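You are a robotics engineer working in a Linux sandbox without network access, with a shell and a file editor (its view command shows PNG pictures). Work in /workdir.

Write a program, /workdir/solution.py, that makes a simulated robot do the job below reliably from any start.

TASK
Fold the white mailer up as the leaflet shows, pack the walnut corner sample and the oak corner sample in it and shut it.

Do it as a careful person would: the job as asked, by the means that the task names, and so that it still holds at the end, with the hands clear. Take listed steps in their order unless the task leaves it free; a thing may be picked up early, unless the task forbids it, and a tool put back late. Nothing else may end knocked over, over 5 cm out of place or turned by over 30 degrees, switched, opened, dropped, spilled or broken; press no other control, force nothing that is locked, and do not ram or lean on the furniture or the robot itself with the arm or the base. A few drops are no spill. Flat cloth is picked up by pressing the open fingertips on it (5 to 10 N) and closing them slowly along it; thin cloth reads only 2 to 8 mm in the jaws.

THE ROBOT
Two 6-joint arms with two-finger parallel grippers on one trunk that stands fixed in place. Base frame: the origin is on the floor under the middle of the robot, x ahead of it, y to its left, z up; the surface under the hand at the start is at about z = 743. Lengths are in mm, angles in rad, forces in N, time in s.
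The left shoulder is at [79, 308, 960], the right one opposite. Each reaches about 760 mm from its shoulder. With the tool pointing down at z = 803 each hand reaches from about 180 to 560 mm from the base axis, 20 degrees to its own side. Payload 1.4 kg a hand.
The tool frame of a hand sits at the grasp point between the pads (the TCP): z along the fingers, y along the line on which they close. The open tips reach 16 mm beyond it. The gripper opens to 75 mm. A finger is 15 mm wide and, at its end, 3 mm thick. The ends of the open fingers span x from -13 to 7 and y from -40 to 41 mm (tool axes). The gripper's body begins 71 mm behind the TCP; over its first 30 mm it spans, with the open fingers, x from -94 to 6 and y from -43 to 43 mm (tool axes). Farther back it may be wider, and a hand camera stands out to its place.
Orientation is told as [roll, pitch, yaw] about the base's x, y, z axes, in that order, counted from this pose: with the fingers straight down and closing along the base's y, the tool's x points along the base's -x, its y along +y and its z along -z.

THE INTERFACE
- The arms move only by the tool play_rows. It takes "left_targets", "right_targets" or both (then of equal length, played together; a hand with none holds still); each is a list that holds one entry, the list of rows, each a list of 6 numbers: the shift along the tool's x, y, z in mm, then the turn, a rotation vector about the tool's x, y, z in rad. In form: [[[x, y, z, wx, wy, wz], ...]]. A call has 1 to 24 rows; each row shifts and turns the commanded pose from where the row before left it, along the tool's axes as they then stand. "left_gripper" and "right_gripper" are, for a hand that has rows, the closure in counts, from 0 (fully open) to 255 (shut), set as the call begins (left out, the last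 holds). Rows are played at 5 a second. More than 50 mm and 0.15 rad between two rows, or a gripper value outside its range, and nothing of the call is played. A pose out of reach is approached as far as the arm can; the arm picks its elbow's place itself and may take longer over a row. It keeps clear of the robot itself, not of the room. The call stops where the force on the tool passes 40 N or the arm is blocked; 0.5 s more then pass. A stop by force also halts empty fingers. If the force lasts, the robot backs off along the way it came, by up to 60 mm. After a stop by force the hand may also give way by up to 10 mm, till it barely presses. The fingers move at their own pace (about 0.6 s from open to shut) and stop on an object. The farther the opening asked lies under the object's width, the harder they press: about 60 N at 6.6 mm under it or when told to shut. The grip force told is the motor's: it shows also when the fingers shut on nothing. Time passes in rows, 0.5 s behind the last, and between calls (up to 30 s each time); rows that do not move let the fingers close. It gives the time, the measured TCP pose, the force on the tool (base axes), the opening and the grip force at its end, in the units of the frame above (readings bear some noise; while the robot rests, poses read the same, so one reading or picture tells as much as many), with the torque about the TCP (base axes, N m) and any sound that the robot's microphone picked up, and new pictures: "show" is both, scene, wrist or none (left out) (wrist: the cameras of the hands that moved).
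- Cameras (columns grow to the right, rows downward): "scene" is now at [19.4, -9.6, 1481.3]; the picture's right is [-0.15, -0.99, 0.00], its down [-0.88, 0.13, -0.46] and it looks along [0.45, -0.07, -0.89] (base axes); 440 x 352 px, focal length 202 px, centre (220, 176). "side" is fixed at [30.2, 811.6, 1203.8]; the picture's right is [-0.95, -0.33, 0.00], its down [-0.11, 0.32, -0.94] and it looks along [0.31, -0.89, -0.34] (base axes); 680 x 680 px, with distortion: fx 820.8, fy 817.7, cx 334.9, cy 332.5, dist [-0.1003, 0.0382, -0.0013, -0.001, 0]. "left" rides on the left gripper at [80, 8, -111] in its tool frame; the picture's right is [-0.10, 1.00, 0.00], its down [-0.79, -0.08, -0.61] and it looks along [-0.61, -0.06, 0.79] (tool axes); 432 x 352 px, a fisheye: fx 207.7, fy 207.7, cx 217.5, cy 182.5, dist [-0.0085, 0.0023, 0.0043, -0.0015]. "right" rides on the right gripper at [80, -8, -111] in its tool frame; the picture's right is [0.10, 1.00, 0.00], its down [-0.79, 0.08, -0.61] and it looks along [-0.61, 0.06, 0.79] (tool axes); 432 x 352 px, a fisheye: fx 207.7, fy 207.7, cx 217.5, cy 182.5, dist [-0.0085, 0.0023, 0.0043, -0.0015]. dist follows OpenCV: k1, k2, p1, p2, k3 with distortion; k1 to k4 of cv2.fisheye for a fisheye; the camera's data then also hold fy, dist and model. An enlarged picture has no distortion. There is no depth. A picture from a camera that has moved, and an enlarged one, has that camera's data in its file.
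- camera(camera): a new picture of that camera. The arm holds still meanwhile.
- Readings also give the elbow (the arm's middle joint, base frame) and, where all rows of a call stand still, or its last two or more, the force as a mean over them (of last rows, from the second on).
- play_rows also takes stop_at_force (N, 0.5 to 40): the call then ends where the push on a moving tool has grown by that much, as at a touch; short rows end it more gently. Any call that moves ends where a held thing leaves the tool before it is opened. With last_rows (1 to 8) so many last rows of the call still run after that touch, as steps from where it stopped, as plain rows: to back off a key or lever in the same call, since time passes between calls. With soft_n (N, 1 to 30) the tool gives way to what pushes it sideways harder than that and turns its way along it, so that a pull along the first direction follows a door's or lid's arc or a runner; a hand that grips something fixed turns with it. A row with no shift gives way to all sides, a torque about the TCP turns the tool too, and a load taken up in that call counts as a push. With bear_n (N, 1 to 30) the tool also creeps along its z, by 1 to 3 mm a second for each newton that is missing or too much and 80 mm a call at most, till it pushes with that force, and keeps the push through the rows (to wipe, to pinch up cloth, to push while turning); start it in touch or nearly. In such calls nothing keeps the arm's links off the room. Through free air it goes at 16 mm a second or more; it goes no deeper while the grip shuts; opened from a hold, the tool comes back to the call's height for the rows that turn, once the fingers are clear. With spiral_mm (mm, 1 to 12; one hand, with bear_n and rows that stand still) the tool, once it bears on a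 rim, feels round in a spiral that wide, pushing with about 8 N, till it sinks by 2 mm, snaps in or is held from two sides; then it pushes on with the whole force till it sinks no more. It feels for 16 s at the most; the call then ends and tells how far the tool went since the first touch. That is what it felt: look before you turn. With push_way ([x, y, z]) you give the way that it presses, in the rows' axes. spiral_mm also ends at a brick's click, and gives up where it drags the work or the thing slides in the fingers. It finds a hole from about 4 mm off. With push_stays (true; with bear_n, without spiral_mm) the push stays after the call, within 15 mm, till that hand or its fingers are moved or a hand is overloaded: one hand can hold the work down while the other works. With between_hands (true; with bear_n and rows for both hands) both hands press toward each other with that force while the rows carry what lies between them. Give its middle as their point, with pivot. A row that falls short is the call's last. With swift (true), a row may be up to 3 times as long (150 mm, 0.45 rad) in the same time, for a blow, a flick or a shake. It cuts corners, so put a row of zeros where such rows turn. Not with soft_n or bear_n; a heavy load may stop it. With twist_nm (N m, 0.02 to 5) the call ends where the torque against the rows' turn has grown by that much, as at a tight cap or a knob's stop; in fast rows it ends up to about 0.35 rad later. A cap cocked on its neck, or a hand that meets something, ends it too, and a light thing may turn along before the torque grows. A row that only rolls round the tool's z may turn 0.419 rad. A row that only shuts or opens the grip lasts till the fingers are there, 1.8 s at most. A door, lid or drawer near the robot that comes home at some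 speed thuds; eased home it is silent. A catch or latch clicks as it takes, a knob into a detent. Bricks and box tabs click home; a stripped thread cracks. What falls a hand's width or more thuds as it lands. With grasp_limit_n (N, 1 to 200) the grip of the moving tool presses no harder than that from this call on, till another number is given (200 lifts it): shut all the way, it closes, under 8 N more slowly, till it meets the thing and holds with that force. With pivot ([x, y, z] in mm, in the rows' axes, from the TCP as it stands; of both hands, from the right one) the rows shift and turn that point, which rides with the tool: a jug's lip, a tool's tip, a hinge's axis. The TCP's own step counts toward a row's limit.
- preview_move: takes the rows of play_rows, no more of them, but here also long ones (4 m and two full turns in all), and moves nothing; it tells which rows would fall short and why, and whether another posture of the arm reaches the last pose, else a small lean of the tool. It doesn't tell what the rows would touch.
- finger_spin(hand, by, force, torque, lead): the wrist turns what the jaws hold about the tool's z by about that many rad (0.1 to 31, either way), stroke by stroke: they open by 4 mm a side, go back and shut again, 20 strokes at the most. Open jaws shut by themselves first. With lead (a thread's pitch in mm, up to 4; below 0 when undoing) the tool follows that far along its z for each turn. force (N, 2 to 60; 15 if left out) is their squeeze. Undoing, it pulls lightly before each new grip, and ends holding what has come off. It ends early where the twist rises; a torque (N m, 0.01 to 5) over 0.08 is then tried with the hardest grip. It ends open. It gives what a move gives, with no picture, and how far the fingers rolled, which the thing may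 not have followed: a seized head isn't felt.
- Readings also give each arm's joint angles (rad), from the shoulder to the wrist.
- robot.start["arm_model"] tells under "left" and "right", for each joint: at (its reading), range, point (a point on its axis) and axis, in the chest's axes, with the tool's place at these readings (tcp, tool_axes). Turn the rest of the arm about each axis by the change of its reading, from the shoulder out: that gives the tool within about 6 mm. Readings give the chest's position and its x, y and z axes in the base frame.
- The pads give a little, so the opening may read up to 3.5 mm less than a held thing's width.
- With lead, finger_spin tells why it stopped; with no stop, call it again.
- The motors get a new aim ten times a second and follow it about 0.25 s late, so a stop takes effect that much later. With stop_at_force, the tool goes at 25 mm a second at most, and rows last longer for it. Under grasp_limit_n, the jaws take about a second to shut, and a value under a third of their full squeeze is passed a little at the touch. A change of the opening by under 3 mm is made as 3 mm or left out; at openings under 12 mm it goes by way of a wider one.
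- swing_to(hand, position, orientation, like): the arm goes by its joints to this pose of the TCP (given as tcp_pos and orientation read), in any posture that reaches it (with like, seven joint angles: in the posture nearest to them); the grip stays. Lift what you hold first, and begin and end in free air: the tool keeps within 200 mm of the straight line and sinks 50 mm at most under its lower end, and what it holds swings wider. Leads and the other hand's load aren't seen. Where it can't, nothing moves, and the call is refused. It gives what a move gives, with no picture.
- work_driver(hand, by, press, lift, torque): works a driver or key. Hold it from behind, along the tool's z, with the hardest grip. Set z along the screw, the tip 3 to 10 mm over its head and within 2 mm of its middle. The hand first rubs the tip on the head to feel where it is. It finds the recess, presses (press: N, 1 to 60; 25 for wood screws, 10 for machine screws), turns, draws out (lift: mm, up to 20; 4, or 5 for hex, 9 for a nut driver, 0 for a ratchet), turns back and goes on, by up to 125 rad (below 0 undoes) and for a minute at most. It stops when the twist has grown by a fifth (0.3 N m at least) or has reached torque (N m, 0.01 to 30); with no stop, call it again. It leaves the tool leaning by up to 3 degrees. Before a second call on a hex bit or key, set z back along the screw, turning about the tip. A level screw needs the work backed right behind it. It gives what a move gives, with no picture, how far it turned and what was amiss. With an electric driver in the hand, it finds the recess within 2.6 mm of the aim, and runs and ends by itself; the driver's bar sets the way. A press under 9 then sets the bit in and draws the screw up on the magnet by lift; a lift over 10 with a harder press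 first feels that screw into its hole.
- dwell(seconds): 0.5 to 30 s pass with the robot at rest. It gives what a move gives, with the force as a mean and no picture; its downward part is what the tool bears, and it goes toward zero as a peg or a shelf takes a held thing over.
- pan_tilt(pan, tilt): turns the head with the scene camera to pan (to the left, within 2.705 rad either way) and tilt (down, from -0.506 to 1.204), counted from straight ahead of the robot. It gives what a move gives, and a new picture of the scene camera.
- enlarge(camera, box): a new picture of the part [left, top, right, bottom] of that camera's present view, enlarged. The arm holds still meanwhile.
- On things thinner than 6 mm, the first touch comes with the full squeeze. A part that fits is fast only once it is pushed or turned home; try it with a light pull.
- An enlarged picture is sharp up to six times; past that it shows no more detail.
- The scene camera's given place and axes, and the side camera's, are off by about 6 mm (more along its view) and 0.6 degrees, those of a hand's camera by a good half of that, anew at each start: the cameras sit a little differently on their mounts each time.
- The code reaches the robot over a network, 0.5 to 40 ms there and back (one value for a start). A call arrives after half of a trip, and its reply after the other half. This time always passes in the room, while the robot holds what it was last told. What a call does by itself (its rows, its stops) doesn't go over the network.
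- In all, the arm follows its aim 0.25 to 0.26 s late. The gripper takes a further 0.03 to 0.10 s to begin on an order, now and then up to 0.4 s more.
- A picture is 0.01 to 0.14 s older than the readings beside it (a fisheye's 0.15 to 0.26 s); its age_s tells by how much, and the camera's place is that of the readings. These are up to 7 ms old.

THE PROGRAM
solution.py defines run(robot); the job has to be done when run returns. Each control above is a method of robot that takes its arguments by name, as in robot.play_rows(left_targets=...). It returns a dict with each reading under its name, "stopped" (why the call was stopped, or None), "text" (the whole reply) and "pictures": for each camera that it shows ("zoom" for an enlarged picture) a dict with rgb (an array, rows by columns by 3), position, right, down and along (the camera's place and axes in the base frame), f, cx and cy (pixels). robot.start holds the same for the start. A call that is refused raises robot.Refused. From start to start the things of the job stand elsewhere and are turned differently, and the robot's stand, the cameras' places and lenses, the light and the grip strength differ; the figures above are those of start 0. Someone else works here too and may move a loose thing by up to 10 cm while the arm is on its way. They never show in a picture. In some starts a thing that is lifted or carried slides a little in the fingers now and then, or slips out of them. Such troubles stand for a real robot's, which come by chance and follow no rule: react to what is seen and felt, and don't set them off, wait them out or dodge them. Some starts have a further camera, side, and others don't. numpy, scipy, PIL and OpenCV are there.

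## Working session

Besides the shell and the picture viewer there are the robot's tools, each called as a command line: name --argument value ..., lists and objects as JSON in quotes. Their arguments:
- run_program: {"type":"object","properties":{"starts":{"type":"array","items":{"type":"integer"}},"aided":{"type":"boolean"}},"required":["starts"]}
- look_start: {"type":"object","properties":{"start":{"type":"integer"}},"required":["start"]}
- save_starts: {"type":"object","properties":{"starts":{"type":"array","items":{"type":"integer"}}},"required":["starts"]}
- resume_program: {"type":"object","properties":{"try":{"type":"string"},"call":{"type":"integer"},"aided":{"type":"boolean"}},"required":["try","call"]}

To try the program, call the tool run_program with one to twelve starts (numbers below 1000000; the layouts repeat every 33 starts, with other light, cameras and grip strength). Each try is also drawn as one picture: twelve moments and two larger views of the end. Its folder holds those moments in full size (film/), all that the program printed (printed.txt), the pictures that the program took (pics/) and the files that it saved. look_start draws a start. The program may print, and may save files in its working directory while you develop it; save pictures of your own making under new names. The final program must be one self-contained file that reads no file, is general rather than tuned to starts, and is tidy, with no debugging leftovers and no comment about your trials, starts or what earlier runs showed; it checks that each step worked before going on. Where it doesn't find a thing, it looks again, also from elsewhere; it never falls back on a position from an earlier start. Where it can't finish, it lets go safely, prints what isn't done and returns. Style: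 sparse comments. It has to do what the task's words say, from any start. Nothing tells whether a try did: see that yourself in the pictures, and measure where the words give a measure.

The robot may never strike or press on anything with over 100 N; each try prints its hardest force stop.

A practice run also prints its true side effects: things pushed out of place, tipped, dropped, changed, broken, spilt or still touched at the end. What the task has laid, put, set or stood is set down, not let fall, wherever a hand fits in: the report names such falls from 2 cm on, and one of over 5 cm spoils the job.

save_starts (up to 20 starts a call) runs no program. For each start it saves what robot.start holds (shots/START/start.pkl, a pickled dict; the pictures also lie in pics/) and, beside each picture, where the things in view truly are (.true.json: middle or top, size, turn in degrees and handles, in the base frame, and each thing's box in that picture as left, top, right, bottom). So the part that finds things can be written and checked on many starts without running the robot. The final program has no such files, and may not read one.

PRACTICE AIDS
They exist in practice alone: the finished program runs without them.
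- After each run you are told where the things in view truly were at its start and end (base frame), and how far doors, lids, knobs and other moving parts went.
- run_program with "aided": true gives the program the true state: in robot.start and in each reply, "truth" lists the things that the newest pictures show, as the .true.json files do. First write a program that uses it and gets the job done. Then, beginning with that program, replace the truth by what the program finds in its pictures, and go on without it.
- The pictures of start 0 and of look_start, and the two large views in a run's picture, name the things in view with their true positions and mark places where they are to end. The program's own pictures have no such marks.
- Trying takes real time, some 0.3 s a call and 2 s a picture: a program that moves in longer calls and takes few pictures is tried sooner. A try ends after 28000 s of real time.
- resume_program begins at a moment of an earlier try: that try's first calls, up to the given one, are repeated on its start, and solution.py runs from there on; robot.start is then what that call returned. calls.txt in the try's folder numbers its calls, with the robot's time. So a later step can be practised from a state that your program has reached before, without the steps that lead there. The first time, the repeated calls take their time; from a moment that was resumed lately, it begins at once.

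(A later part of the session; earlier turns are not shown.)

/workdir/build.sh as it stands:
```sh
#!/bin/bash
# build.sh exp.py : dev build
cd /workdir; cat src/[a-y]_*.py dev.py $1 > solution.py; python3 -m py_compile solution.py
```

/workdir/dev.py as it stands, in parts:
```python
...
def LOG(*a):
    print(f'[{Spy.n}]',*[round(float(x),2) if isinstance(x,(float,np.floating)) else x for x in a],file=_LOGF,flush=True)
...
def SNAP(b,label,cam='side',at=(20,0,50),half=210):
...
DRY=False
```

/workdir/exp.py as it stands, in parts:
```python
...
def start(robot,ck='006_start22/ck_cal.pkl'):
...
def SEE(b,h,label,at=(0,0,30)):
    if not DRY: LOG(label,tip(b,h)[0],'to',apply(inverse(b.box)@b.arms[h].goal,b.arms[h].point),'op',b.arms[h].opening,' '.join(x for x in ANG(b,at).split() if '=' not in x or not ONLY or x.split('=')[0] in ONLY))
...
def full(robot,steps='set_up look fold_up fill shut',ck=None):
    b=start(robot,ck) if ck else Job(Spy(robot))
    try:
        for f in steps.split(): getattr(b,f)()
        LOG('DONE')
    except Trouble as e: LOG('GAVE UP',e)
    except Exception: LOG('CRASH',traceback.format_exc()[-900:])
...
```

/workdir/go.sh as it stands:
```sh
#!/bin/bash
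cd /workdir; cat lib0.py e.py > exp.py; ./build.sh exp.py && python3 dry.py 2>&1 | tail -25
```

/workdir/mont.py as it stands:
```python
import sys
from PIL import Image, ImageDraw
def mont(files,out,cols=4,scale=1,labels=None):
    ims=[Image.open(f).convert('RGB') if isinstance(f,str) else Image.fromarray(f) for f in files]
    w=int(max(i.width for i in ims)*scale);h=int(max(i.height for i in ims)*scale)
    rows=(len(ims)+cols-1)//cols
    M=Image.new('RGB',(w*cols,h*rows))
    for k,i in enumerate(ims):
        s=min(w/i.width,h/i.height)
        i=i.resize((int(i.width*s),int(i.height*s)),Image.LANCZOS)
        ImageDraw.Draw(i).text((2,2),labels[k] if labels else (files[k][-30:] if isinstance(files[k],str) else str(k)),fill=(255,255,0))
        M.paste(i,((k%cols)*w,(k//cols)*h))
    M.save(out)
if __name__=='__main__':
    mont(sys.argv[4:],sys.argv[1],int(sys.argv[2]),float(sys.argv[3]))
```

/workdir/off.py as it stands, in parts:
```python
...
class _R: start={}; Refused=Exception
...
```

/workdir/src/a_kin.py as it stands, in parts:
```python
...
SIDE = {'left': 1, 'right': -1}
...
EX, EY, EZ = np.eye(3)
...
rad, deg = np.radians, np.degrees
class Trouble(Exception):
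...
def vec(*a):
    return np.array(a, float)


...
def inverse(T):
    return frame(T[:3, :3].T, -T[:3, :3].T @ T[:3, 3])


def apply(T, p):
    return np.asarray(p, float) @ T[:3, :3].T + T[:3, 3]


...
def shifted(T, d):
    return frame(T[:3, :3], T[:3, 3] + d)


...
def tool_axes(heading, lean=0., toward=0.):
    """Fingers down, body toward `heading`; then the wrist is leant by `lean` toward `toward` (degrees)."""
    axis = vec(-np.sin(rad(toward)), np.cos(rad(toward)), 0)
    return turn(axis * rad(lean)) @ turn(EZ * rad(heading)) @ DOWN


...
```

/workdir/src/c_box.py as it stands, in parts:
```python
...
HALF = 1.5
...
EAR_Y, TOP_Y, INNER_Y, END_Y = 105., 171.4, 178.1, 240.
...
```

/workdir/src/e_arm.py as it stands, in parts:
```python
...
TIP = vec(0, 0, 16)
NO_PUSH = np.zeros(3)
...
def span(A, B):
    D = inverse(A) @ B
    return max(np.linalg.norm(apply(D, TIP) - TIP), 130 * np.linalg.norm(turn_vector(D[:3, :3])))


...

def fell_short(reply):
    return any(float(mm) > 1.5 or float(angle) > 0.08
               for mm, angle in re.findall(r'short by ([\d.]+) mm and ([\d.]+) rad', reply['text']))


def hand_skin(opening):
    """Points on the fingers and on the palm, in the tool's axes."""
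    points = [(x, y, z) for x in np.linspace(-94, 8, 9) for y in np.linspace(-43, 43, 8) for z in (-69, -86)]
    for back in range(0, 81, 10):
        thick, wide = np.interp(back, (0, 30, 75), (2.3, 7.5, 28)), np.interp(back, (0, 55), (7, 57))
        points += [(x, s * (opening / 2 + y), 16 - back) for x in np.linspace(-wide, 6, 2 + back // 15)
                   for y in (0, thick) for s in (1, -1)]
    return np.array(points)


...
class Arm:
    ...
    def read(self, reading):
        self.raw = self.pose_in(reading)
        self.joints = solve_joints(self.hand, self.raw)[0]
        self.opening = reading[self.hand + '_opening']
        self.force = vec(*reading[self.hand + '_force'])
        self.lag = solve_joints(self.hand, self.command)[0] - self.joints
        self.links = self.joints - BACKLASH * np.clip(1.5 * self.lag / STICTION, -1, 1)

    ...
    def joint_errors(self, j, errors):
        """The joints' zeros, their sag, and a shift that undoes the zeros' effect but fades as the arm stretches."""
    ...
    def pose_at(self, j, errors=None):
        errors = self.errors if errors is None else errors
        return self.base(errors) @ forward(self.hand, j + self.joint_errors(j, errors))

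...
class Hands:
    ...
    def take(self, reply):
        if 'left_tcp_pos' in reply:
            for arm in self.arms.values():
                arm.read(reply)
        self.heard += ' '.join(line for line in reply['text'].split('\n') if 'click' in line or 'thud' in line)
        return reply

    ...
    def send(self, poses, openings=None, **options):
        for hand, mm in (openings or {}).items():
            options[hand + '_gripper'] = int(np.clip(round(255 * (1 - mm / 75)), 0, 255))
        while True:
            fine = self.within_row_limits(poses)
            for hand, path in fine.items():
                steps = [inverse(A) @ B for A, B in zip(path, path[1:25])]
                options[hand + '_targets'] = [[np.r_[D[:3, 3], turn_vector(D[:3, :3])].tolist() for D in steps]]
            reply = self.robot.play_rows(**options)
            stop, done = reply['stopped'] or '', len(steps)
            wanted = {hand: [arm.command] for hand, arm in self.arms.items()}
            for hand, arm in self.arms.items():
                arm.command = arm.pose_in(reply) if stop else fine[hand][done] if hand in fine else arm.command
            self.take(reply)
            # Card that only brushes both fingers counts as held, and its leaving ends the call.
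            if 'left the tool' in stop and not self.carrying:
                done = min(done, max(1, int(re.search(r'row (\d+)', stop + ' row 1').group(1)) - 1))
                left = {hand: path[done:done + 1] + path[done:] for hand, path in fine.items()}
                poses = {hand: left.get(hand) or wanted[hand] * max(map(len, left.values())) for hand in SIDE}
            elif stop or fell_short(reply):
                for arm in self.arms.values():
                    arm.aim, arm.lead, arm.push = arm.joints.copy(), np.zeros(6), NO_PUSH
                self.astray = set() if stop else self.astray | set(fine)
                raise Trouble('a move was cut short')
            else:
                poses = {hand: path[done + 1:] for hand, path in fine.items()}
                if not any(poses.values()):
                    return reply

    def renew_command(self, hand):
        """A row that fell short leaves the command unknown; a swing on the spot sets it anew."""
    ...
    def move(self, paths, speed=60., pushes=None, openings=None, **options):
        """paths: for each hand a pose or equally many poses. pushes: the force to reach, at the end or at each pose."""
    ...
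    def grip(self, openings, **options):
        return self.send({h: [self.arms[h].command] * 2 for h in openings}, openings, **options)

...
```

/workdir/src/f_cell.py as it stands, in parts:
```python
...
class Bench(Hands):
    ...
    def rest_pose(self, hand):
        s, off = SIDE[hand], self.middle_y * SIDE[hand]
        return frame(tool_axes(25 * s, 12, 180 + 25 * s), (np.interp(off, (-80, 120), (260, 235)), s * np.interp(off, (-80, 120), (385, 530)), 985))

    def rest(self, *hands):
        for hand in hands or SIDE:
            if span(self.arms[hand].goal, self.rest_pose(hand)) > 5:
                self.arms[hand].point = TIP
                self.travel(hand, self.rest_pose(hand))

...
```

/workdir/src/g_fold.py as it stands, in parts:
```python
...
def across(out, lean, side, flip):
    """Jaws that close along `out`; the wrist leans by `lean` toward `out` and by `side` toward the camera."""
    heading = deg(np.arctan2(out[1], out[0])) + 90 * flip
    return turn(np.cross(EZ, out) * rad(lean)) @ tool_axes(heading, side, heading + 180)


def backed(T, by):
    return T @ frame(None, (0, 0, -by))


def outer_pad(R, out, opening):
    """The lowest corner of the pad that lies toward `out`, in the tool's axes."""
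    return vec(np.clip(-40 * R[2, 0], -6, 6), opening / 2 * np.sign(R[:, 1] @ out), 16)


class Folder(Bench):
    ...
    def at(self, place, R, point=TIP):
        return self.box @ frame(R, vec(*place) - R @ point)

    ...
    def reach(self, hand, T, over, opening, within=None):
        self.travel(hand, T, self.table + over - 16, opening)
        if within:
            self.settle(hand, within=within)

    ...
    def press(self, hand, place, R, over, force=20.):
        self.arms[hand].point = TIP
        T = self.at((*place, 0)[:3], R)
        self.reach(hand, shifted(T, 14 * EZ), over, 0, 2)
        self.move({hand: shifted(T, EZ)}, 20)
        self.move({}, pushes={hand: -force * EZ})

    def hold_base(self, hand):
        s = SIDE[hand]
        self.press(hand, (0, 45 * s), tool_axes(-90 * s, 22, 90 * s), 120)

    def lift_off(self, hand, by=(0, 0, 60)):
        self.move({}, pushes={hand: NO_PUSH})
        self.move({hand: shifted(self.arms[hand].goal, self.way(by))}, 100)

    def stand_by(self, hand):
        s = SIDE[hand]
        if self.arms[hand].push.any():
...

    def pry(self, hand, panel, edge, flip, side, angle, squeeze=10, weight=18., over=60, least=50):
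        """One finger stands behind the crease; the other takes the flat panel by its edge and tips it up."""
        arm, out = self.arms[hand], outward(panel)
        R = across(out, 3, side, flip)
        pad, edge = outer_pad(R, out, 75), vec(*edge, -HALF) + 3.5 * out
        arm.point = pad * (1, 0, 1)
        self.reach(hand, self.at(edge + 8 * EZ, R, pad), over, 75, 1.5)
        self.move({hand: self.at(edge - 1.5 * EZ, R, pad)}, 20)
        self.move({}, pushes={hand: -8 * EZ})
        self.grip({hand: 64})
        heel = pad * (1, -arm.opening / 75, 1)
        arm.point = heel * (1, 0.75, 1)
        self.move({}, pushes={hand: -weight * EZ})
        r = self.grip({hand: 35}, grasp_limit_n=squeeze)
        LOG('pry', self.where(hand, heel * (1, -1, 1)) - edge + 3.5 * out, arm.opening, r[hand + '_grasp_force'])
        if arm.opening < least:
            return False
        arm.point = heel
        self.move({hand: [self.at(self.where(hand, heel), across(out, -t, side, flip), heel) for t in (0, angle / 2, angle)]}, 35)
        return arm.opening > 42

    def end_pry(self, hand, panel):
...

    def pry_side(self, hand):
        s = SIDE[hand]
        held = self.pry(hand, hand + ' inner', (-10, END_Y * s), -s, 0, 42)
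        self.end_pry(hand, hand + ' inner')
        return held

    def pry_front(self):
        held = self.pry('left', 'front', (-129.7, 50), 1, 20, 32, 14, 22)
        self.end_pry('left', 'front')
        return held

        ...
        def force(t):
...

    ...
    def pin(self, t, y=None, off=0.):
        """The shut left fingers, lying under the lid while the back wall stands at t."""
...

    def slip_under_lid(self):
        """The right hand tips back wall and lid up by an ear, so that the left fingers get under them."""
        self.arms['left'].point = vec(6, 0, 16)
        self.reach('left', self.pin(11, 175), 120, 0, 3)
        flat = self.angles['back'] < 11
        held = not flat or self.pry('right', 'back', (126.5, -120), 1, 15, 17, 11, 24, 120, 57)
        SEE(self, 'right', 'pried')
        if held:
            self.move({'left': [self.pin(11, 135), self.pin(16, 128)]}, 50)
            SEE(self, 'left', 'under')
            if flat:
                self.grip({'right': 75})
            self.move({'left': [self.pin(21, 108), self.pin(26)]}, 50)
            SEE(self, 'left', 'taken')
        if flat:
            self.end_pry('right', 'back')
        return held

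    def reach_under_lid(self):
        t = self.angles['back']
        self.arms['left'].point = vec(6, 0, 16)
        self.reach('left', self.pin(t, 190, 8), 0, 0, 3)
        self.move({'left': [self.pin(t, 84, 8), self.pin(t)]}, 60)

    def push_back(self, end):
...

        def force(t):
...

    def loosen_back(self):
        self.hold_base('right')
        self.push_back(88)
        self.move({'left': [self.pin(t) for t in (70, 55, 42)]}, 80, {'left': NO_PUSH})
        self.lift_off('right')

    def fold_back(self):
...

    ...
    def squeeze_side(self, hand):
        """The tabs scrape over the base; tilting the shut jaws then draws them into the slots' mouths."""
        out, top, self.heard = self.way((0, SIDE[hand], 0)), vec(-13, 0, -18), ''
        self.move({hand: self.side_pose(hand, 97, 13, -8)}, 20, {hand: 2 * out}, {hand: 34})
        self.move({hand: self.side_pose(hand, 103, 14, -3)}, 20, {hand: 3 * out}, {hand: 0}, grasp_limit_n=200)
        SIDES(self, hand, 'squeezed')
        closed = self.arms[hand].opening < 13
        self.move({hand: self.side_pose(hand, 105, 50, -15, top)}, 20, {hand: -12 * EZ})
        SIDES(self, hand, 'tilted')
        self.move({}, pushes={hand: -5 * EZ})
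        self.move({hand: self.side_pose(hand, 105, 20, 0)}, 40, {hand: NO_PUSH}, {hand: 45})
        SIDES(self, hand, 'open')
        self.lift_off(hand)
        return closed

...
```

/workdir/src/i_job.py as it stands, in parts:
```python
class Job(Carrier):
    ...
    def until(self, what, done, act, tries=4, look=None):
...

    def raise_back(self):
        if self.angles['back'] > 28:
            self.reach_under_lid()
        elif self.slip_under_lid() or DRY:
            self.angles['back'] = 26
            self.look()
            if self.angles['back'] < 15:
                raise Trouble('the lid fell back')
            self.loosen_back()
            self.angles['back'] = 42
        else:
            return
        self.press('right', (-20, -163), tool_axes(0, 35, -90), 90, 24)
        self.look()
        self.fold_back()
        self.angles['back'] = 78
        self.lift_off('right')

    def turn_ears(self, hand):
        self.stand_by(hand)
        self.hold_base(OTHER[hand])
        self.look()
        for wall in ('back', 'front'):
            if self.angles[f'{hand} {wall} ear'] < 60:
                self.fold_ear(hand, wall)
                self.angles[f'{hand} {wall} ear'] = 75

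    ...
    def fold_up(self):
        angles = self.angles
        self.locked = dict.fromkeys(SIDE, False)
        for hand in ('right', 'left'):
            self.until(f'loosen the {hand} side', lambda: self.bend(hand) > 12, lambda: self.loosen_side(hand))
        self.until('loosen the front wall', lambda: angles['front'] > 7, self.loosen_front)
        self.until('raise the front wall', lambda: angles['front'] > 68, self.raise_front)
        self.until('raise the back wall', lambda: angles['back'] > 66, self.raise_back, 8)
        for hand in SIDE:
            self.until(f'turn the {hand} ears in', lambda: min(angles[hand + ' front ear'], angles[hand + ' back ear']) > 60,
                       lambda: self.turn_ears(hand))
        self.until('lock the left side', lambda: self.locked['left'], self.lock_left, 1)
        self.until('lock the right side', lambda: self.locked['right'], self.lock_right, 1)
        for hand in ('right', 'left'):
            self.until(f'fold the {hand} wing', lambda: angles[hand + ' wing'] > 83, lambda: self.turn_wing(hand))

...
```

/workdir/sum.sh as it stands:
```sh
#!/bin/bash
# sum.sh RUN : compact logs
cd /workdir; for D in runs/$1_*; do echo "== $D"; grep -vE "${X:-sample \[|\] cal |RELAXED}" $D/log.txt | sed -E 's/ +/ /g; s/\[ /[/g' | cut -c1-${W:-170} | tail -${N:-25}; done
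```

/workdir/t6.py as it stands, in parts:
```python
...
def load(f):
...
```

resume_program --try "098_start5" --call 197 --aided true

```text
start 5: the program ran to its end; ended at 758 s after 320 calls; force stops 0; side effects: none; picture: runs/099_start5/film.png
truly, at the start (base frame, mm): white mailer middle [391.0, 1.0, 749.0], turned -77.0 degrees; walnut corner sample middle [500.0, 333.0, 757.0], turned 121.0 degrees; white mailer inside top [395.0, 2.0, 750.0], turned -77.0 degrees; oak corner sample middle [569.0, -392.0, 757.0], turned -119.0 degrees; white mailer left front ear middle [267.0, 110.0, 749.0], turned to -0.0 degrees (shut 90.0, open 0.0); white mailer left outer wall middle [360.0, 137.0, 749.0], turned to 0.0 degrees (shut 90.0, open 0.0); white mailer left wall top middle [352.0, 171.0, 749.0], turned to -0.0 degrees (shut 90.0, open 0.0); white mailer left inner wall middle [344.0, 205.0, 749.0], turned to -0.0 degrees (shut 90.0, open 0.0); white mailer left back ear middle [455.0, 154.0, 749.0], turned to 0.0 degrees (shut 90.0, open 0.0); white mailer front wall middle [296.0, -21.0, 749.0], turned to 0.0 degrees (shut 90.0, open 0.0); white mailer back wall middle [487.0, 23.0, 749.0], turned to 0.0 degrees (shut 90.0, open 0.0); white mailer left lid wing middle [555.0, 162.0, 749.0], turned to 0.0 degrees (shut 90.0, open 0.0); white mailer right front ear middle [327.0, -152.0, 749.0], turned to -0.0 degrees (shut 90.0, open 0.0); white mailer lid middle [581.0, 45.0, 749.0], turned to -0.0 degrees (shut 90.0, open 0.0); white mailer right outer wall middle [423.0, -136.0, 749.0], turned to 0.0 degrees (shut 90.0, open 0.0); packing work board middle [526.0, -71.0, 743.0], turned -77.0 degrees
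truly, at the end (base frame, mm): white mailer middle [389.0, 23.0, 749.0], turned -86.0 degrees; walnut corner sample middle [534.0, 405.0, 757.0], turned 112.0 degrees; white mailer inside top [393.0, 23.0, 750.0], turned -86.0 degrees; oak corner sample middle [569.0, -392.0, 757.0], turned -119.0 degrees; shirt mount middle [252.0, 638.0, 746.0], turned -80.0 degrees; white mailer left inner wall middle [373.0, 231.0, 749.0], turned to 0.1 degrees (shut 90.0, open 0.0); white mailer left wall top middle [375.0, 197.0, 749.0], turned to -0.1 degrees (shut 90.0, open 0.0); white mailer right inner wall middle [405.0, -185.0, 757.0], turned to 13.5 degrees (shut 90.0, open 0.0); white mailer left front ear middle [282.0, 150.0, 749.0], turned to 0.0 degrees (shut 90.0, open 0.0); white mailer left outer wall middle [378.0, 162.0, 749.0], turned to 0.0 degrees (shut 90.0, open 0.0); white mailer right wall top middle [402.0, -152.0, 749.0], turned to 0.8 degrees (shut 90.0, open 0.0); white mailer right front ear middle [303.0, -119.0, 749.0], turned to 0.0 degrees (shut 90.0, open 0.0); white mailer right outer wall middle [400.0, -117.0, 749.0], turned to -0.0 degrees (shut 90.0, open 0.0); white mailer left back ear middle [475.0, 165.0, 749.0], turned to 0.1 degrees (shut 90.0, open 0.0)
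truly, parts that move: white mailer left front ear turns from 90 (shut) to 0 (open) degrees: -0 at the start, -0 to -0 on the way, 0 at the end; white mailer left outer wall turns from 90 (shut) to 0 (open) degrees: 0 at the start, -0.1 to 0.1 on the way, 0 at the end; white mailer left wall top turns from 90 (shut) to 0 (open) degrees: -0 at the start, -0.3 to -0 on the way, -0.1 at the end; white mailer left inner wall turns from 90 (shut) to 0 (open) degrees: -0 at the start, -0 to 0.2 on the way, 0.1 at the end; white mailer left back ear turns from 90 (shut) to 0 (open) degrees: 0 at the start, 0 to 0.1 on the way, 0.1 at the end; white mailer front wall turns from 90 (shut) to 0 (open) degrees: 0 at the start, 0 to 12.9 on the way, 0 at the end; white mailer back wall turns from 90 (shut) to 0 (open) degrees: 0 at the start, 0 to 0 on the way, -0 at the end; white mailer left lid wing turns from 90 (shut) to 0 (open) degrees: 0 at the start, 0 to 17.9 on the way, 2 at the end
```

```bash
cd /workdir && N=70 W=130 ./sum.sh 099 | sed -E 's/(Rinner|Rtop)=-?[0-9]+ ?//g'
```

```text
== runs/099_start5
[210] pry [1.5 16.5 -4.1] 35.8 4.7
[211] left inner 10 18 35.8 [0. -0. 26.] (389,21,5) t0 
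[225] pry [-6.7 16.1 -7.5] 45.4 6.6
[226] left inner 10 26 45.4 [0. -1. 33.] (389,22,5) t0 
[240] pry [-1.4 19.5 -7.4] 44.2 4.9
[241] left inner 7 24 44.2 [-0. -0. 31.] (389,22,5) t0 
[255] pry [-1.1 20.1 -7.6] 44.2 4.9
[256] left inner 5 24 44.2 [-0. -2. 32.] (389,22,4) t0 
[270] pry [-1.1 18.6 -7.2] 47.0 6.0
[271] left inner 3 24 47.0 [-1. 0. 32.] (389,23,4) t0 
[285] pry [0.7 18.3 -4.3] 35.8 4.5
[286] left inner 7 16 35.8 [1. 0. 24.] (389,23,4) t0 
[300] pry [-1. 19.1 -6.6] 35.8 9.8
[301] left inner 14 22 35.8 [2. 0. 30.] (389,23,4) t0 
[306] look moved(0,2,-0) t0
[318] pry [-19.1 20.1 -7.4] 40.6 11.7
[319] front 10 18 40.6 [-2. 3. 32.] (389,23,4) t0 
[332] TEXT left hand out of reach, approached as far as the arm can: row 2 (row 2: the arm would meet the robot's body; short by 5
[332] a move was cut short
[349] pry [-9.7 8.6 -6.8] 61.4 7.8
[351] front 7 24 60.8 [-4. -0. 28.] (389,23,4) t0 front=13 
[365] pry [-9.2 7.2 -6. ] 60.8 6.7
[367] front 5 24 60.5 [-4. 0. 26.] (388,23,4) t0 front=13 
[379] pry [-10.4 3.8 -6.7] 61.4 7.2
[381] front 3 24 61.1 [-4. -1. 25.] (388,23,4) t0 front=12 
[392] pry [-5.3 1. -2.7] 61.4 4.0
[394] front 7 16 58.9 [-4. 2. 18.] (389,23,4) t0 front=12 
[408] pry [-6.6 3.7 -4.3] 61.1 13.7
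[410] front 14 22 60.8 [-4. -1. 24.] (389,23,4) t0 front=13 
[415] look moved(-0,0,-0) t0
[427] pry [-2.8 2.8 -4.5] 61.4 11.1
[429] left wing 10 18 61.1 [-5. 3. 18.] (389,23,4) t0 Lwing=16
[443] pry [-14.8 3.1 -12.5] 59.8 12.3
[445] left wing 10 26 59.2 [-4. 3. 27.] (389,23,4) t0 Lwing=16
[458] pry [-7.6 8.4 -8.4] 52.5 6.9
[460] left wing 7 24 52.2 [-4. 2. 26.] (389,23,4) t0 Lwing=15
[473] pry [-6.5 7.7 -8.7] 52.5 7.0
[475] left wing 5 24 52.2 [-2. 2. 25.] (389,23,4) t0 Lwing=15
[485] pry [-6.1 3.3 -9.3] 60.8 6.8
[487] left wing 3 24 60.2 [-4. 3. 25.] (389,23,4) t0 Lwing=16
[497] pry [-1.8 2.2 -3.7] 60.5 4.4
[499] left wing 7 16 57.9 [-6. 3. 18.] (389,23,4) t0 Lwing=16
[510] pry [-5.7 0.4 -6.7] 62.4 9.3
[512] left wing 14 22 60.8 [-4. 3. 23.] (389,23,4) t0 Lwing=18
[517] look moved(0,-0,0) t0
```

```bash
cd /workdir && cat > e.py <<'E'
def run(robot):
    if DRY: return
    b=start(robot,'098_start5/ck_197.pkl'); hand=L; a=b.arms[L]
    def st(l):
        P=inverse(b.box)@a.pose; LOG(l,P[:3,3],'tilt',deg(P[:3,2][:2]),'op',a.opening,a.force.round(),'lag',a.lag*1000,'j',a.joints*1000); SNAP(b,'1'+l,'left',half=60); SNAP(b,'1'+l,'side',(-10,200,30),90)
    out=EY; R=across(out,3,0,-1); pad,edge=outer_pad(R,out,75),vec(-10,END_Y,-HALF)+3.5*out
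    a.point=pad*(1,0,1)
    b.reach(hand,b.at(edge+8*EZ,R,pad),60,75,1.5)
    b.move({hand:b.at(edge-1.5*EZ,R,pad)},20); st('down')
    b.move({},pushes={hand:-8*EZ}); b.grip({hand:64}); st('64')
    heel=pad*(1,-a.opening/75,1); a.point=heel*(1,.75,1)
    b.move({},pushes={hand:-18*EZ}); st('18')
    b.grip({hand:35},grasp_limit_n=7); st('sq')
E
./go.sh; cat last.sh
```

```text
dry ok
#!/bin/bash
# last.sh [run] [cols] : log + montage of snaps
cd /workdir; D=${1:-$(ls -d runs/*|tail -1)}; [ -d "$D" ] || D=$(ls -d runs/$1*|tail -1)
rm -f m.png; cat $D/log.txt | cut -c1-230 | tail -${N:-70}; ls $D/snap_*.jpg >/dev/null 2>&1 && python3 - $D ${2:-4} <<'P'
import sys,glob
from mont import mont
f=sorted(glob.glob(sys.argv[1]+'/snap_*.jpg'))[-16:]; mont(f,'m.png',int(sys.argv[2]),1. if int(sys.argv[2])<3 else .75,['']*len(f))
P
```

resume_program --try "098_start5" --call 197 --aided true

```text
start 5: the program crashed; ended at 322 s after 12 calls; force stops 0; side effects: post board is still touched; picture: runs/100_start5/film.png
truly, at the start (base frame, mm): white mailer middle [391.0, 1.0, 749.0], turned -77.0 degrees; walnut corner sample middle [500.0, 333.0, 757.0], turned 121.0 degrees; white mailer inside top [395.0, 2.0, 750.0], turned -77.0 degrees; oak corner sample middle [569.0, -392.0, 757.0], turned -119.0 degrees; white mailer left front ear middle [267.0, 110.0, 749.0], turned to -0.0 degrees (shut 90.0, open 0.0); white mailer left outer wall middle [360.0, 137.0, 749.0], turned to 0.0 degrees (shut 90.0, open 0.0); white mailer left wall top middle [352.0, 171.0, 749.0], turned to -0.0 degrees (shut 90.0, open 0.0); white mailer left inner wall middle [344.0, 205.0, 749.0], turned to -0.0 degrees (shut 90.0, open 0.0); white mailer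 left back ear middle [455.0, 154.0, 749.0], turned to 0.0 degrees (shut 90.0, open 0.0); white mailer front wall middle [296.0, -21.0, 749.0], turned to 0.0 degrees (shut 90.0, open 0.0); white mailer back wall middle [487.0, 23.0, 749.0], turned to 0.0 degrees (shut 90.0, open 0.0); white mailer left lid wing middle [555.0, 162.0, 749.0], turned to 0.0 degrees (shut 90.0, open 0.0); white mailer right front ear middle [327.0, -152.0, 749.0], turned to -0.0 degrees (shut 90.0, open 0.0); white mailer lid middle [581.0, 45.0, 749.0], turned to -0.0 degrees (shut 90.0, open 0.0); white mailer right outer wall middle [423.0, -136.0, 749.0], turned to 0.0 degrees (shut 90.0, open 0.0); packing work board middle [526.0, -71.0, 743.0], turned -77.0 degrees
truly, at the end (base frame, mm): white mailer middle [389.0, 21.0, 749.0], turned -85.0 degrees; walnut corner sample middle [534.0, 405.0, 757.0], turned 112.0 degrees; white mailer inside top [393.0, 21.0, 750.0], turned -85.0 degrees; oak corner sample middle [569.0, -392.0, 757.0], turned -119.0 degrees; white mailer left inner wall middle [372.0, 229.0, 749.0], turned to 0.1 degrees (shut 90.0, open 0.0); white mailer left wall top middle [375.0, 195.0, 749.0], turned to -0.0 degrees (shut 90.0, open 0.0); white mailer left outer wall middle [378.0, 160.0, 749.0], turned to 0.0 degrees (shut 90.0, open 0.0); white mailer left front ear middle [282.0, 147.0, 749.0], turned to 0.0 degrees (shut 90.0, open 0.0); white mailer left back ear middle [474.0, 163.0, 749.0], turned to 0.0 degrees (shut 90.0, open 0.0); white mailer front wall middle [292.0, 13.0, 749.0], turned to 0.0 degrees (shut 90.0, open 0.0); white mailer left lid wing middle [575.0, 157.0, 749.0], turned to 0.0 degrees (shut 90.0, open 0.0); white mailer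 back wall middle [487.0, 29.0, 749.0], turned to -0.0 degrees (shut 90.0, open 0.0); white mailer lid middle [583.0, 36.0, 749.0], turned to 0.0 degrees (shut 90.0, open 0.0); packing work board middle [526.0, -71.0, 743.0], turned -77.0 degrees; white mailer right outer wall middle [400.0, -119.0, 749.0], turned to -0.0 degrees (shut 90.0, open 0.0); white mailer right front ear middle [304.0, -122.0, 749.0], turned to 0.0 degrees (shut 90.0, open 0.0)
truly, parts that move: white mailer left front ear turns from 90 (shut) to 0 (open) degrees: -0 at the start, -0 to -0 on the way, 0 at the end; white mailer left outer wall turns from 90 (shut) to 0 (open) degrees: 0 at the start, 0 to 0 on the way, 0 at the end; white mailer left wall top turns from 90 (shut) to 0 (open) degrees: -0 at the start, -0 to -0 on the way, -0 at the end; white mailer left inner wall turns from 90 (shut) to 0 (open) degrees: -0 at the start, -0 to 0.1 on the way, 0.1 at the end; white mailer left back ear turns from 90 (shut) to 0 (open) degrees: 0 at the start, 0 to 0 on the way, 0 at the end; white mailer front wall turns from 90 (shut) to 0 (open) degrees: 0 at the start, 0 to 0 on the way, 0 at the end; white mailer back wall turns from 90 (shut) to 0 (open) degrees: 0 at the start, 0 to 0 on the way, -0 at the end; white mailer left lid wing turns from 90 (shut) to 0 (open) degrees: 0 at the start, 0 to 0 on the way, 0 at the end
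Traceback (most recent call last):
KeyError: ((1, 1, 3), '<f4')

The above exception was the direct cause of the following exception:

Traceback (most recent call last):
  File "solution.py", line 2049, in run
    b.move({hand:b.at(edge-1.5*EZ,R,pad)},20); st('down')
                                               ~~^^^^^^^^
  File "solution.py", line 2045, in st
    P=inverse(b.box)@a.pose; LOG(l,P[:3,3],'tilt',deg(P[:3,2][:2]),'op',a.opening,a.force.round(),'lag',a.lag*1000,'j',a.joints*1000); SNAP(b,'1'+l,'left',half=60); SNAP(b,'1'+l,'side',(-10,200,30),90)
                                                                                                                                                                     ~~~~^^^^^^^^^^^^^^^^^^^^^^^^^^^^^^^^
  File "solution.py", line 1899, in SNAP
    im=Image.fromarray(p['rgb']).resize((480,384),Image.LANCZOS); ImageDraw.Draw(im).text((3,3),f'{Spy.n} {label}',fill=(255,255,0),font_size=16,stroke_width=1,stroke_fill=(0,0,0))
       ~~~~~~~~~~~~~~~^^^^^^^^^^
TypeError: Cannot handle this data type: (1, 1, 3), <f4
```

```bash
cd /workdir && ./last.sh | grep -v SNAP
```

```text
[206] down [-19.3 213.   18.3] tilt [-1.4 -8.8] op 74.2 [-3. -1. 10.] lag [ -7.4  68.9 -38.    4.6   3.3 -53.4] j [-157.7  547.8 2044.4  514.7 -148.5   15.5]
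```

```bash
cd /workdir && cat off.py | head -30; cat > t8.py <<'E'
from off import *
import pickle
b=start(None if 0 else Fake(),'098_start5/ck_197.pkl') if 0 else None
E
cat src/a_kin.py | sed -n 55,120p
```

```text
# offline bench: python3 -i / exec(open('off.py').read())
import glob,os
_src=''.join(open(f).read() for f in sorted(glob.glob('/workdir/src/[a-y]_*.py')))+open('/workdir/dev.py').read().replace("open('log.txt','w')","__import__('sys').stdout")+open('/workdir/lib0.py').read()
exec(compile(_src,'src','exec'))
class _R: start={}; Refused=Exception
b=start(_R()); b.box=flat_pose(400,0,b.box[2,3],0)
for a in b.arms.values(): a.opening=0


def about(point, axis, degrees):
    R = turn(np.asarray(axis, float) * rad(degrees))
    return frame(R, point - R @ point)


def shifted(T, d):
    return frame(T[:3, :3], T[:3, 3] + d)


# Joints: azimuth, shoulder, elbow, wrist pitch, wrist yaw, roll.
LINKS = (264.0, 252.24, 74.0)
WRIST = vec(-44, 0, -166.3)
LOW = vec(-2.58, -1.535, 0.42, -1.535, -1.535, -2.059)
HIGH = vec(2.58, 2.059, 3.054, 1.535, 1.535, 2.059)


def chain(hand, j):
    """Tool frame, a point on each joint's axis, and the axes."""
    out = vec(np.cos(j[0]), np.sin(j[0]), 0)
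    across = vec(-out[1], out[0], 0)
    points = [vec(60, 300 * SIDE[hand], 960)]
    points.append(points[0] + 20 * out)
    pitch = j[1] + j[2] + j[3]
    for length, a in zip(LINKS, (j[1], j[1] + j[2] - 0.2401, pitch)):
        points.append(points[-1] + length * (np.sin(a) * out + np.cos(a) * EZ))
    points.append(points[-1])
    R5 = turn(j[0] * EZ) @ turn(pitch * EY)
    R = R5 @ turn(-j[4] * EX) @ turn(j[5] * EZ)
    axes = np.array([EZ, across, across, across, -R5[:, 0], R[:, 2]])
    return frame(R, points[-1] - R @ WRIST), np.array(points), axes


def forward(hand, j):
    return chain(hand, j)[0]


def solve_joints(hand, T):
    """Joints for a tool frame and their margin (rad) to the limits; below 0 it is out of reach."""
    w = apply(T, WRIST) - vec(60, 300 * SIDE[hand], 960)
    azimuth = np.arctan2(w[1], w[0])
    R = turn(-azimuth * EZ) @ T[:3, :3]
    yaw = np.arcsin(np.clip(R[1, 2], -1, 1))
    pitch = np.arctan2(R[0, 2], R[2, 2]) % (2 * np.pi)
    roll = np.arctan2(R[1, 0], R[1, 1])
    r = np.hypot(w[0], w[1]) - 20 - LINKS[2] * np.sin(pitch)
    z = w[2] - LINKS[2] * np.cos(pitch)
    c = (r * r + z * z - LINKS[0] ** 2 - LINKS[1] ** 2) / (2 * LINKS[0] * LINKS[1])
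    bend = np.arccos(np.clip(c, -1, 1))
    shoulder = np.arctan2(r, z) - np.arctan2(LINKS[1] * np.sin(bend), LINKS[0] + LINKS[1] * np.cos(bend))
    j = vec(azimuth, shoulder, bend + 0.2401, pitch - shoulder - bend - 0.2401, yaw, roll)
    return j, min((j - LOW).min(), (HIGH - j).min()) - max(0, c - 1)


def tool_axes(heading, lean=0., toward=0.):
    """Fingers down, body toward `heading`; then the wrist is leant by `lean` toward `toward` (degrees)."""
    axis = vec(-np.sin(rad(toward)), np.cos(rad(toward)), 0)
    return turn(axis * rad(lean)) @ turn(EZ * rad(heading)) @ DOWN


def blend(A, B, t, point):
    R = A[:3, :3] @ turn(t * turn_vector(A[:3, :3].T @ B[:3, :3]))
    return frame(R, (1 - t) * apply(A, point) + t * apply(B, point) - R @ point)
```

```bash
cd /workdir && cat > t8.py <<'E'
exec(open('off.py').read())
b=start(_R(),'098_start5/ck_197.pkl'); a=b.arms[L]; print(a.errors)
I=inverse(b.box)
for n,h,st,aim,way,lag,push,lead,j in pickle.load(open('runs/100_start5/lags.pkl','rb')):
    P=I@a.pose_at(j); G=I@a.pose_at(aim)
    print(n,st[-1],'tip',apply(P,TIP),deg(P[:2,2]),'goal',apply(G,TIP),deg(G[:2,2]),'j-aim',((j-aim)*1000).round(),'lag',(lag*1000).round(),(1000*a.joint_errors(j,a.errors)).round())
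E
python3 t8.py; grep "\] cal left" runs/098_start5/log.txt
```

```text
[ -0.6  -3.4 -10.6   2.2 -10.8   0.1   0.1  -1.5   6.1  29.9 -11.6 -41.4  -0.    1.4  -6.7  -0.4   3.6   2.2   0.2  -0.5  -1.    0. ]
198 move tip [-18.3 209.2  37.2] [-0.5 -4.8] goal [-10.  206.   42.5] [-0. -3.] j-aim [ 13. -11.  47. -34. -33.  71.] lag [-21.  49. -72.  28.  21. -84.] [ 13.  23. -21.  34. -12. -28.]
199 grip tip [-17.1 208.1  37.1] [-0.2 -4.8] goal [-10.  206.   42.5] [-0. -3.] j-aim [ 10. -11.  46. -38. -31.  63.] lag [-19.  50. -71.  33.  18. -77.] [ 13.  23. -21.  34. -12. -28.]
200 move tip [-21.3 209.3   2.5] [-1.  -4.6] goal [-10.  206.    8.5] [-0. -3.] j-aim [ 10.  -6.  48. -31. -31.  63.] lag [-19.  44. -43.  26.  19. -77.] [ 13.  22. -22.  36. -11. -28.]
201 settle tip [-20.2 209.1   2.4] [-0.8 -4.7] goal [-10.  206.    8.5] [-0. -3.] j-aim [ 11.  -5.  47. -34. -32.  65.] lag [-19.  44. -41.  28.  19. -78.] [ 13.  22. -22.  36. -11. -28.]
202 settle tip [-18.9 212.3   3. ] [-0.7 -4.8] goal [-10.  206.    8.5] [-0. -3.] j-aim [ 17.  -8.  46. -34. -34. 109.] lag [ -6.   2. -63.  41.   2. -44.] [ 13.  22. -22.  36. -11. -28.]
203 settle tip [-19.7 209.5   3.8] [-1.  -6.7] goal [-10.  206.    8.5] [-0. -3.] j-aim [ 22. -10.  48. -35. -68. 153.] lag [ -5.   2. -62.  38.  -2. -44.] [ 13.  22. -22.  37. -11. -28.]
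204 settle tip [-18.7 212.4   3.5] [-1.  -6.8] goal [-10.  206.    8.5] [-0. -3.] j-aim [ 26.  -9.  47. -35. -69. 196.] lag [ -5.  -1. -58.  34.   1. -43.] [ 13.  23. -22.  37. -11. -28.]
205 settle tip [-19.4 210.1   4.2] [-1.5 -8.7] goal [-10.  206.    8.5] [-0. -3.] j-aim [  33.   -9.   47.  -35. -105.  241.] lag [ -7.   0. -58.  32.   2. -44.] [ 13.  23. -23.  38. -11. -28.]
206 move tip [-20.2 209.8   2.2] [-1.5 -8.8] goal [-10. 206.  -1.] [-0. -3.] j-aim [  32.  -29.   43.   -9. -106.  242.] lag [ -7.  69. -38.   5.   3. -53.] [ 13.  23. -23.  38. -11. -28.]
[30] cal left [0.5 1.  0.9 0.3 1.3 1.4 0.4 1.9 0.9 0.9] [ -0.3  -2.8  -7.9   3.7  -9.   -1.4  -1.    8.7  -1.4  22.5 -12.9 -40.2  -0.3   1.4  -8.   -0.2   3.7   2.5   0.   -0.5  -0.8   0. ]
[156] cal left [2.2 1.5 1.9 1.9 1.9 1.2 1.4 0.5 2.3 1.6] [ -0.6  -3.4 -10.6   2.2 -10.8   0.1   0.1  -1.5   6.1  29.9 -11.6 -41.4  -0.    1.4  -6.7  -0.4   3.6   2.2   0.2  -0.5  -1.    0. ]
```

```bash
cd /workdir && grep -E "TEXT|STOP|TROUBLE|REFUSED" runs/098_start*/log.txt | cut -c1-260 | head -20; cat > t8.py <<'E'
exec(open('off.py').read())
for s in (0,1,3,5):
  LG=pickle.load(open(f'runs/098_start{s}/lags.pkl','rb'))
  for hand in SIDE:
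    print(s,hand,[(n,*(lag*1000).round().astype(int).tolist()) for n,h,st,aim,way,lag,push,lead,j in LG if h==hand and 'rest' in st][::3][:7])
E
python3 t8.py
```

```text
runs/098_start0/log.txt:[296] TROUBLE the lid fell back ['raise_back:1742']
runs/098_start0/log.txt:[348] TROUBLE the lid fell back ['raise_back:1742']
runs/098_start0/log.txt:[381] TROUBLE the lid fell back ['raise_back:1742']
runs/098_start0/log.txt:[414] TROUBLE the lid fell back ['raise_back:1742']
runs/098_start0/log.txt:[439] STOPPED stopped in row 1 (right hand): the force on the tool passed its limit  [0.1, 0.5, -0.4] [0.2, -0.5, -1.0]
runs/098_start0/log.txt:[439] TROUBLE a move was cut short ['raise_back:1738', 'slip_under_lid:1176', 'end_pry:1110', 'grip:763', '_spy_send:2023', 'send:710']
runs/098_start0/log.txt:[474] TROUBLE the lid fell back ['raise_back:1742']
runs/098_start0/log.txt:[506] TROUBLE the lid fell back ['raise_back:1742']
runs/098_start1/log.txt:[346] TROUBLE the lid fell back ['raise_back:1742']
runs/098_start1/log.txt:[431] TROUBLE the lid fell back ['raise_back:1742']
runs/098_start3/log.txt:[279] TROUBLE the lid fell back ['raise_back:1742']
runs/098_start3/log.txt:[311] TROUBLE the lid fell back ['raise_back:1742']
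runs/098_start3/log.txt:[382] TROUBLE the lid fell back ['raise_back:1742']
runs/098_start3/log.txt:[433] TROUBLE the lid fell back ['raise_back:1742']
runs/098_start3/log.txt:[464] TROUBLE the lid fell back ['raise_back:1742']
runs/098_start5/log.txt:[57] TEXT left hand out of reach, approached as far as the arm can: row 1 (row 1: the arm can't take that pose from this posture; short by 0.0 mm and 0.052 rad)
0 left [(2, 13, -11, 20, -22, -17, -15), (124, 4, 17, -23, 24, -11, -15), (301, 15, -18, -26, 43, 34, 38), (419, 2, 10, -29, 47, 41, 26), (511, 0, 17, -17, 31, 37, 21)]
0 right [(3, -17, 8, -15, -13, 17, -29), (125, 0, -16, -36, 37, 17, -19), (302, -12, 28, -37, 20, 12, 13), (420, -2, 10, -16, 23, -8, 27), (512, -17, 2, -14, 21, -3, 11)]
1 left [(2, 9, -22, 23, -23, -17, -25), (124, 4, -18, -11, 12, 14, -4), (436, 5, -16, -27, 32, 33, 22)]
1 right [(3, -6, -15, 20, -28, 16, 25), (96, -11, -9, -29, 29, 21, -26), (352, -2, -17, -26, 25, 15, 15)]
3 left [(2, 12, -10, 18, -19, -13, -24), (125, 8, -6, -24, 23, -19, 20), (284, 9, -8, -26, 42, 34, 31), (438, 11, 11, -24, 49, 29, 37)]
3 right [(3, -9, 12, -18, -19, 18, -14), (126, -3, 22, -21, 30, 16, -13), (285, -4, 17, -24, 28, 15, 18), (439, -3, 19, -26, 30, -9, 23)]
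5 left [(2, 5, 22, -33, -10, -17, 29), (102, -49, -17, -24, 54, 33, -87), (213, -51, -36, -29, 66, 34, -74), (264, -55, -35, -37, 72, 36, -76)]
5 right [(3, -9, -17, 21, -19, 17, 20), (129, -4, 19, -25, 17, 14, -9)]
```

```bash
cd /workdir && python3 - <<'E'
p='src/g_fold.py'; s=open(p).read()
a=s.index("    def slip_under_lid(self):"); b=s.index("    def reach_under_lid(self")
s=s[:a]+'''    def pry_wing(self):
        self.pry('left', 'left wing', (205, 151.3), -1, 22, 29, 8, 20)
        self.end_pry('left', 'left wing')

    def slip_under_lid(self):
        """The left fingers get under the lid by way of the loosened wing."""
        self.arms['left'].point = vec(6, 0, 16)
        self.reach('left', self.pin(11, 175), 120, 0, 3)
        self.move({'left': self.pin(11, 138)}, 50)
        SEE(self, 'left', 'under')
        self.move({'left': [self.pin(17, 132), self.pin(22, 110), self.pin(26)]}, 50,
                  {'left': self.way([(0, 0, 1), (0, -3, 1.5), (0, -3, 1.5)])})
        SEE(self, 'left', 'taken')

'''+s[b:]
s=s.replace("        self.hold_base('right')\n        self.push_back(88)","        self.push_back(88)")
s=s.replace("squeeze=10, weight=18., over=60, least=50):","squeeze=9, weight=19.):").replace("arm.opening < least","arm.opening < 50").replace("R, pad), over, 75, 1.5)","R, pad), 60, 75, 1.5)")
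s=s.replace("        return arm.opening > 42\n","        LOG('tilted', arm.opening)\n").replace("        if arm.opening < 50:\n            return False","        if arm.opening < 50:\n            return")
s=s.replace("held = self.pry(hand, hand + ' inner'","self.pry(hand, hand + ' inner'").replace("held = self.pry('left', 'front', (-129.7, 50), 1, 20, 32, 14, 22)","self.pry('left', 'front', (-129.7, 50), 1, 20, 32, 10, 23)").replace("        return held\n","")
open(p,'w').write(s)
p='src/i_job.py'; s=open(p).read()
a=s.index("    def raise_back(self):"); b=s.index("    def turn_ears(self")
s=s[:a]+'''    def loosen_wing(self):
        self.pry_wing()
        self.angles['left wing'] = 12
        self.rest('left')

    def raise_back(self):
        if self.angles['back'] > 28:
            self.reach_under_lid()
        else:
            self.hold_base('right')
            self.look()
            self.slip_under_lid()
            self.angles['back'] = 26
            self.loosen_back()
            self.angles['back'] = 42
        self.press('right', (-20, -163), tool_axes(0, 35, -90), 90, 24)
        self.look()
        if self.angles['back'] < 25:
            raise Trouble('the lid was not lifted')
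        self.fold_back()
        self.angles['back'] = 78
        self.lift_off('right')

'''+s[b:]
s=s.replace("        self.until('loosen the front wall'","        self.until('loosen the left wing', lambda: angles['left wing'] > 7, self.loosen_wing)\n        self.until('loosen the front wall'")
s=s.replace('''        for hand in SIDE:
            self.lift_off(hand)
            if hand in self.astray:
                self.renew_command(hand)
        self.rest()''','''        for hand, arm in self.arms.items():
            if span(arm.goal, self.rest_pose(hand)) > 40:
                self.move({}, pushes={hand: NO_PUSH}, openings={hand: arm.opening + 12} if arm.opening > 1 else None)
                self.move({hand: shifted(backed(arm.goal, 65), 15 * EZ)}, 80)
        self.rest()''')
open(p,'w').write(s)
p='src/e_arm.py'; s=open(p).read()
a=s.index("def fell_short"); b=s.index("def hand_skin")
s=s[:a]+'''def shortfall(reply):
    """By how much (about mm) a row fell short."""
    return max([0] + [max(float(mm), 20 * float(angle))
                      for mm, angle in re.findall(r'short by ([\\d.]+) mm and ([\\d.]+) rad', reply['text'])])


'''+s[b:]
s=s.replace("            self.take(reply)\n            # Card","            self.take(reply)\n            self.astray = set() if stop else self.astray | set(fine) if shortfall(reply) else self.astray\n            # Card")
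s=s.replace("elif stop or fell_short(reply):","elif stop or shortfall(reply) > 1.5:").replace("                self.astray = set() if stop else self.astray | set(fine)\n","")
s=s.replace("grasp_limit_n=200)\n        if opening > arm","grasp_limit_n=200)\n        if hand in self.astray:\n            self.renew_command(hand)\n        if opening > arm")
open(p,'w').write(s)
p='dev.py'; s=open(p).read()
s=s.replace("im=Image.fromarray(p['rgb']).resize","im=Image.fromarray(np.uint8(np.clip(p['rgb'],0,255))).resize"); open(p,'w').write(s)
E
cat > e.py <<'E'
def run(robot):
    full(robot,'fold_up shut','006_start22/ck_cal.pkl') if DRY else full(robot)
E
./go.sh
```

```text
TIGHT ['press:1073', 'reach:1063', 'travel:806'] right relax [0. 0. 0.] gap 22 [ 64. -56. 102.]
TIGHT ['press:1073', 'reach:1063', 'travel:812'] right relax [0. 0. 0.] gap 27 [ -0. -45.  85.]
CROWDED left 819.6481966230431 ['lock_right', 'press', 'reach']
CROWDED left 272.7264178765206 ['back_lid', 'press', 'reach']
CROWDED right 602.4435152052879 ['back_lid', 'press', 'reach']
dry ok
```

```bash
cd /workdir && python3 - <<'E'
p='src/i_job.py'; s=open(p).read()
s=s.replace("    def raise_back(self):\n","    def raise_back(self):\n        self.stand_by('left')\n")
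open(p,'w').write(s)
E
./go.sh
```

```text
CROWDED left 819.6481966230431 ['lock_right', 'press', 'reach']
CROWDED left 272.7264178765206 ['back_lid', 'press', 'reach']
CROWDED right 602.4435152052879 ['back_lid', 'press', 'reach']
dry ok
```

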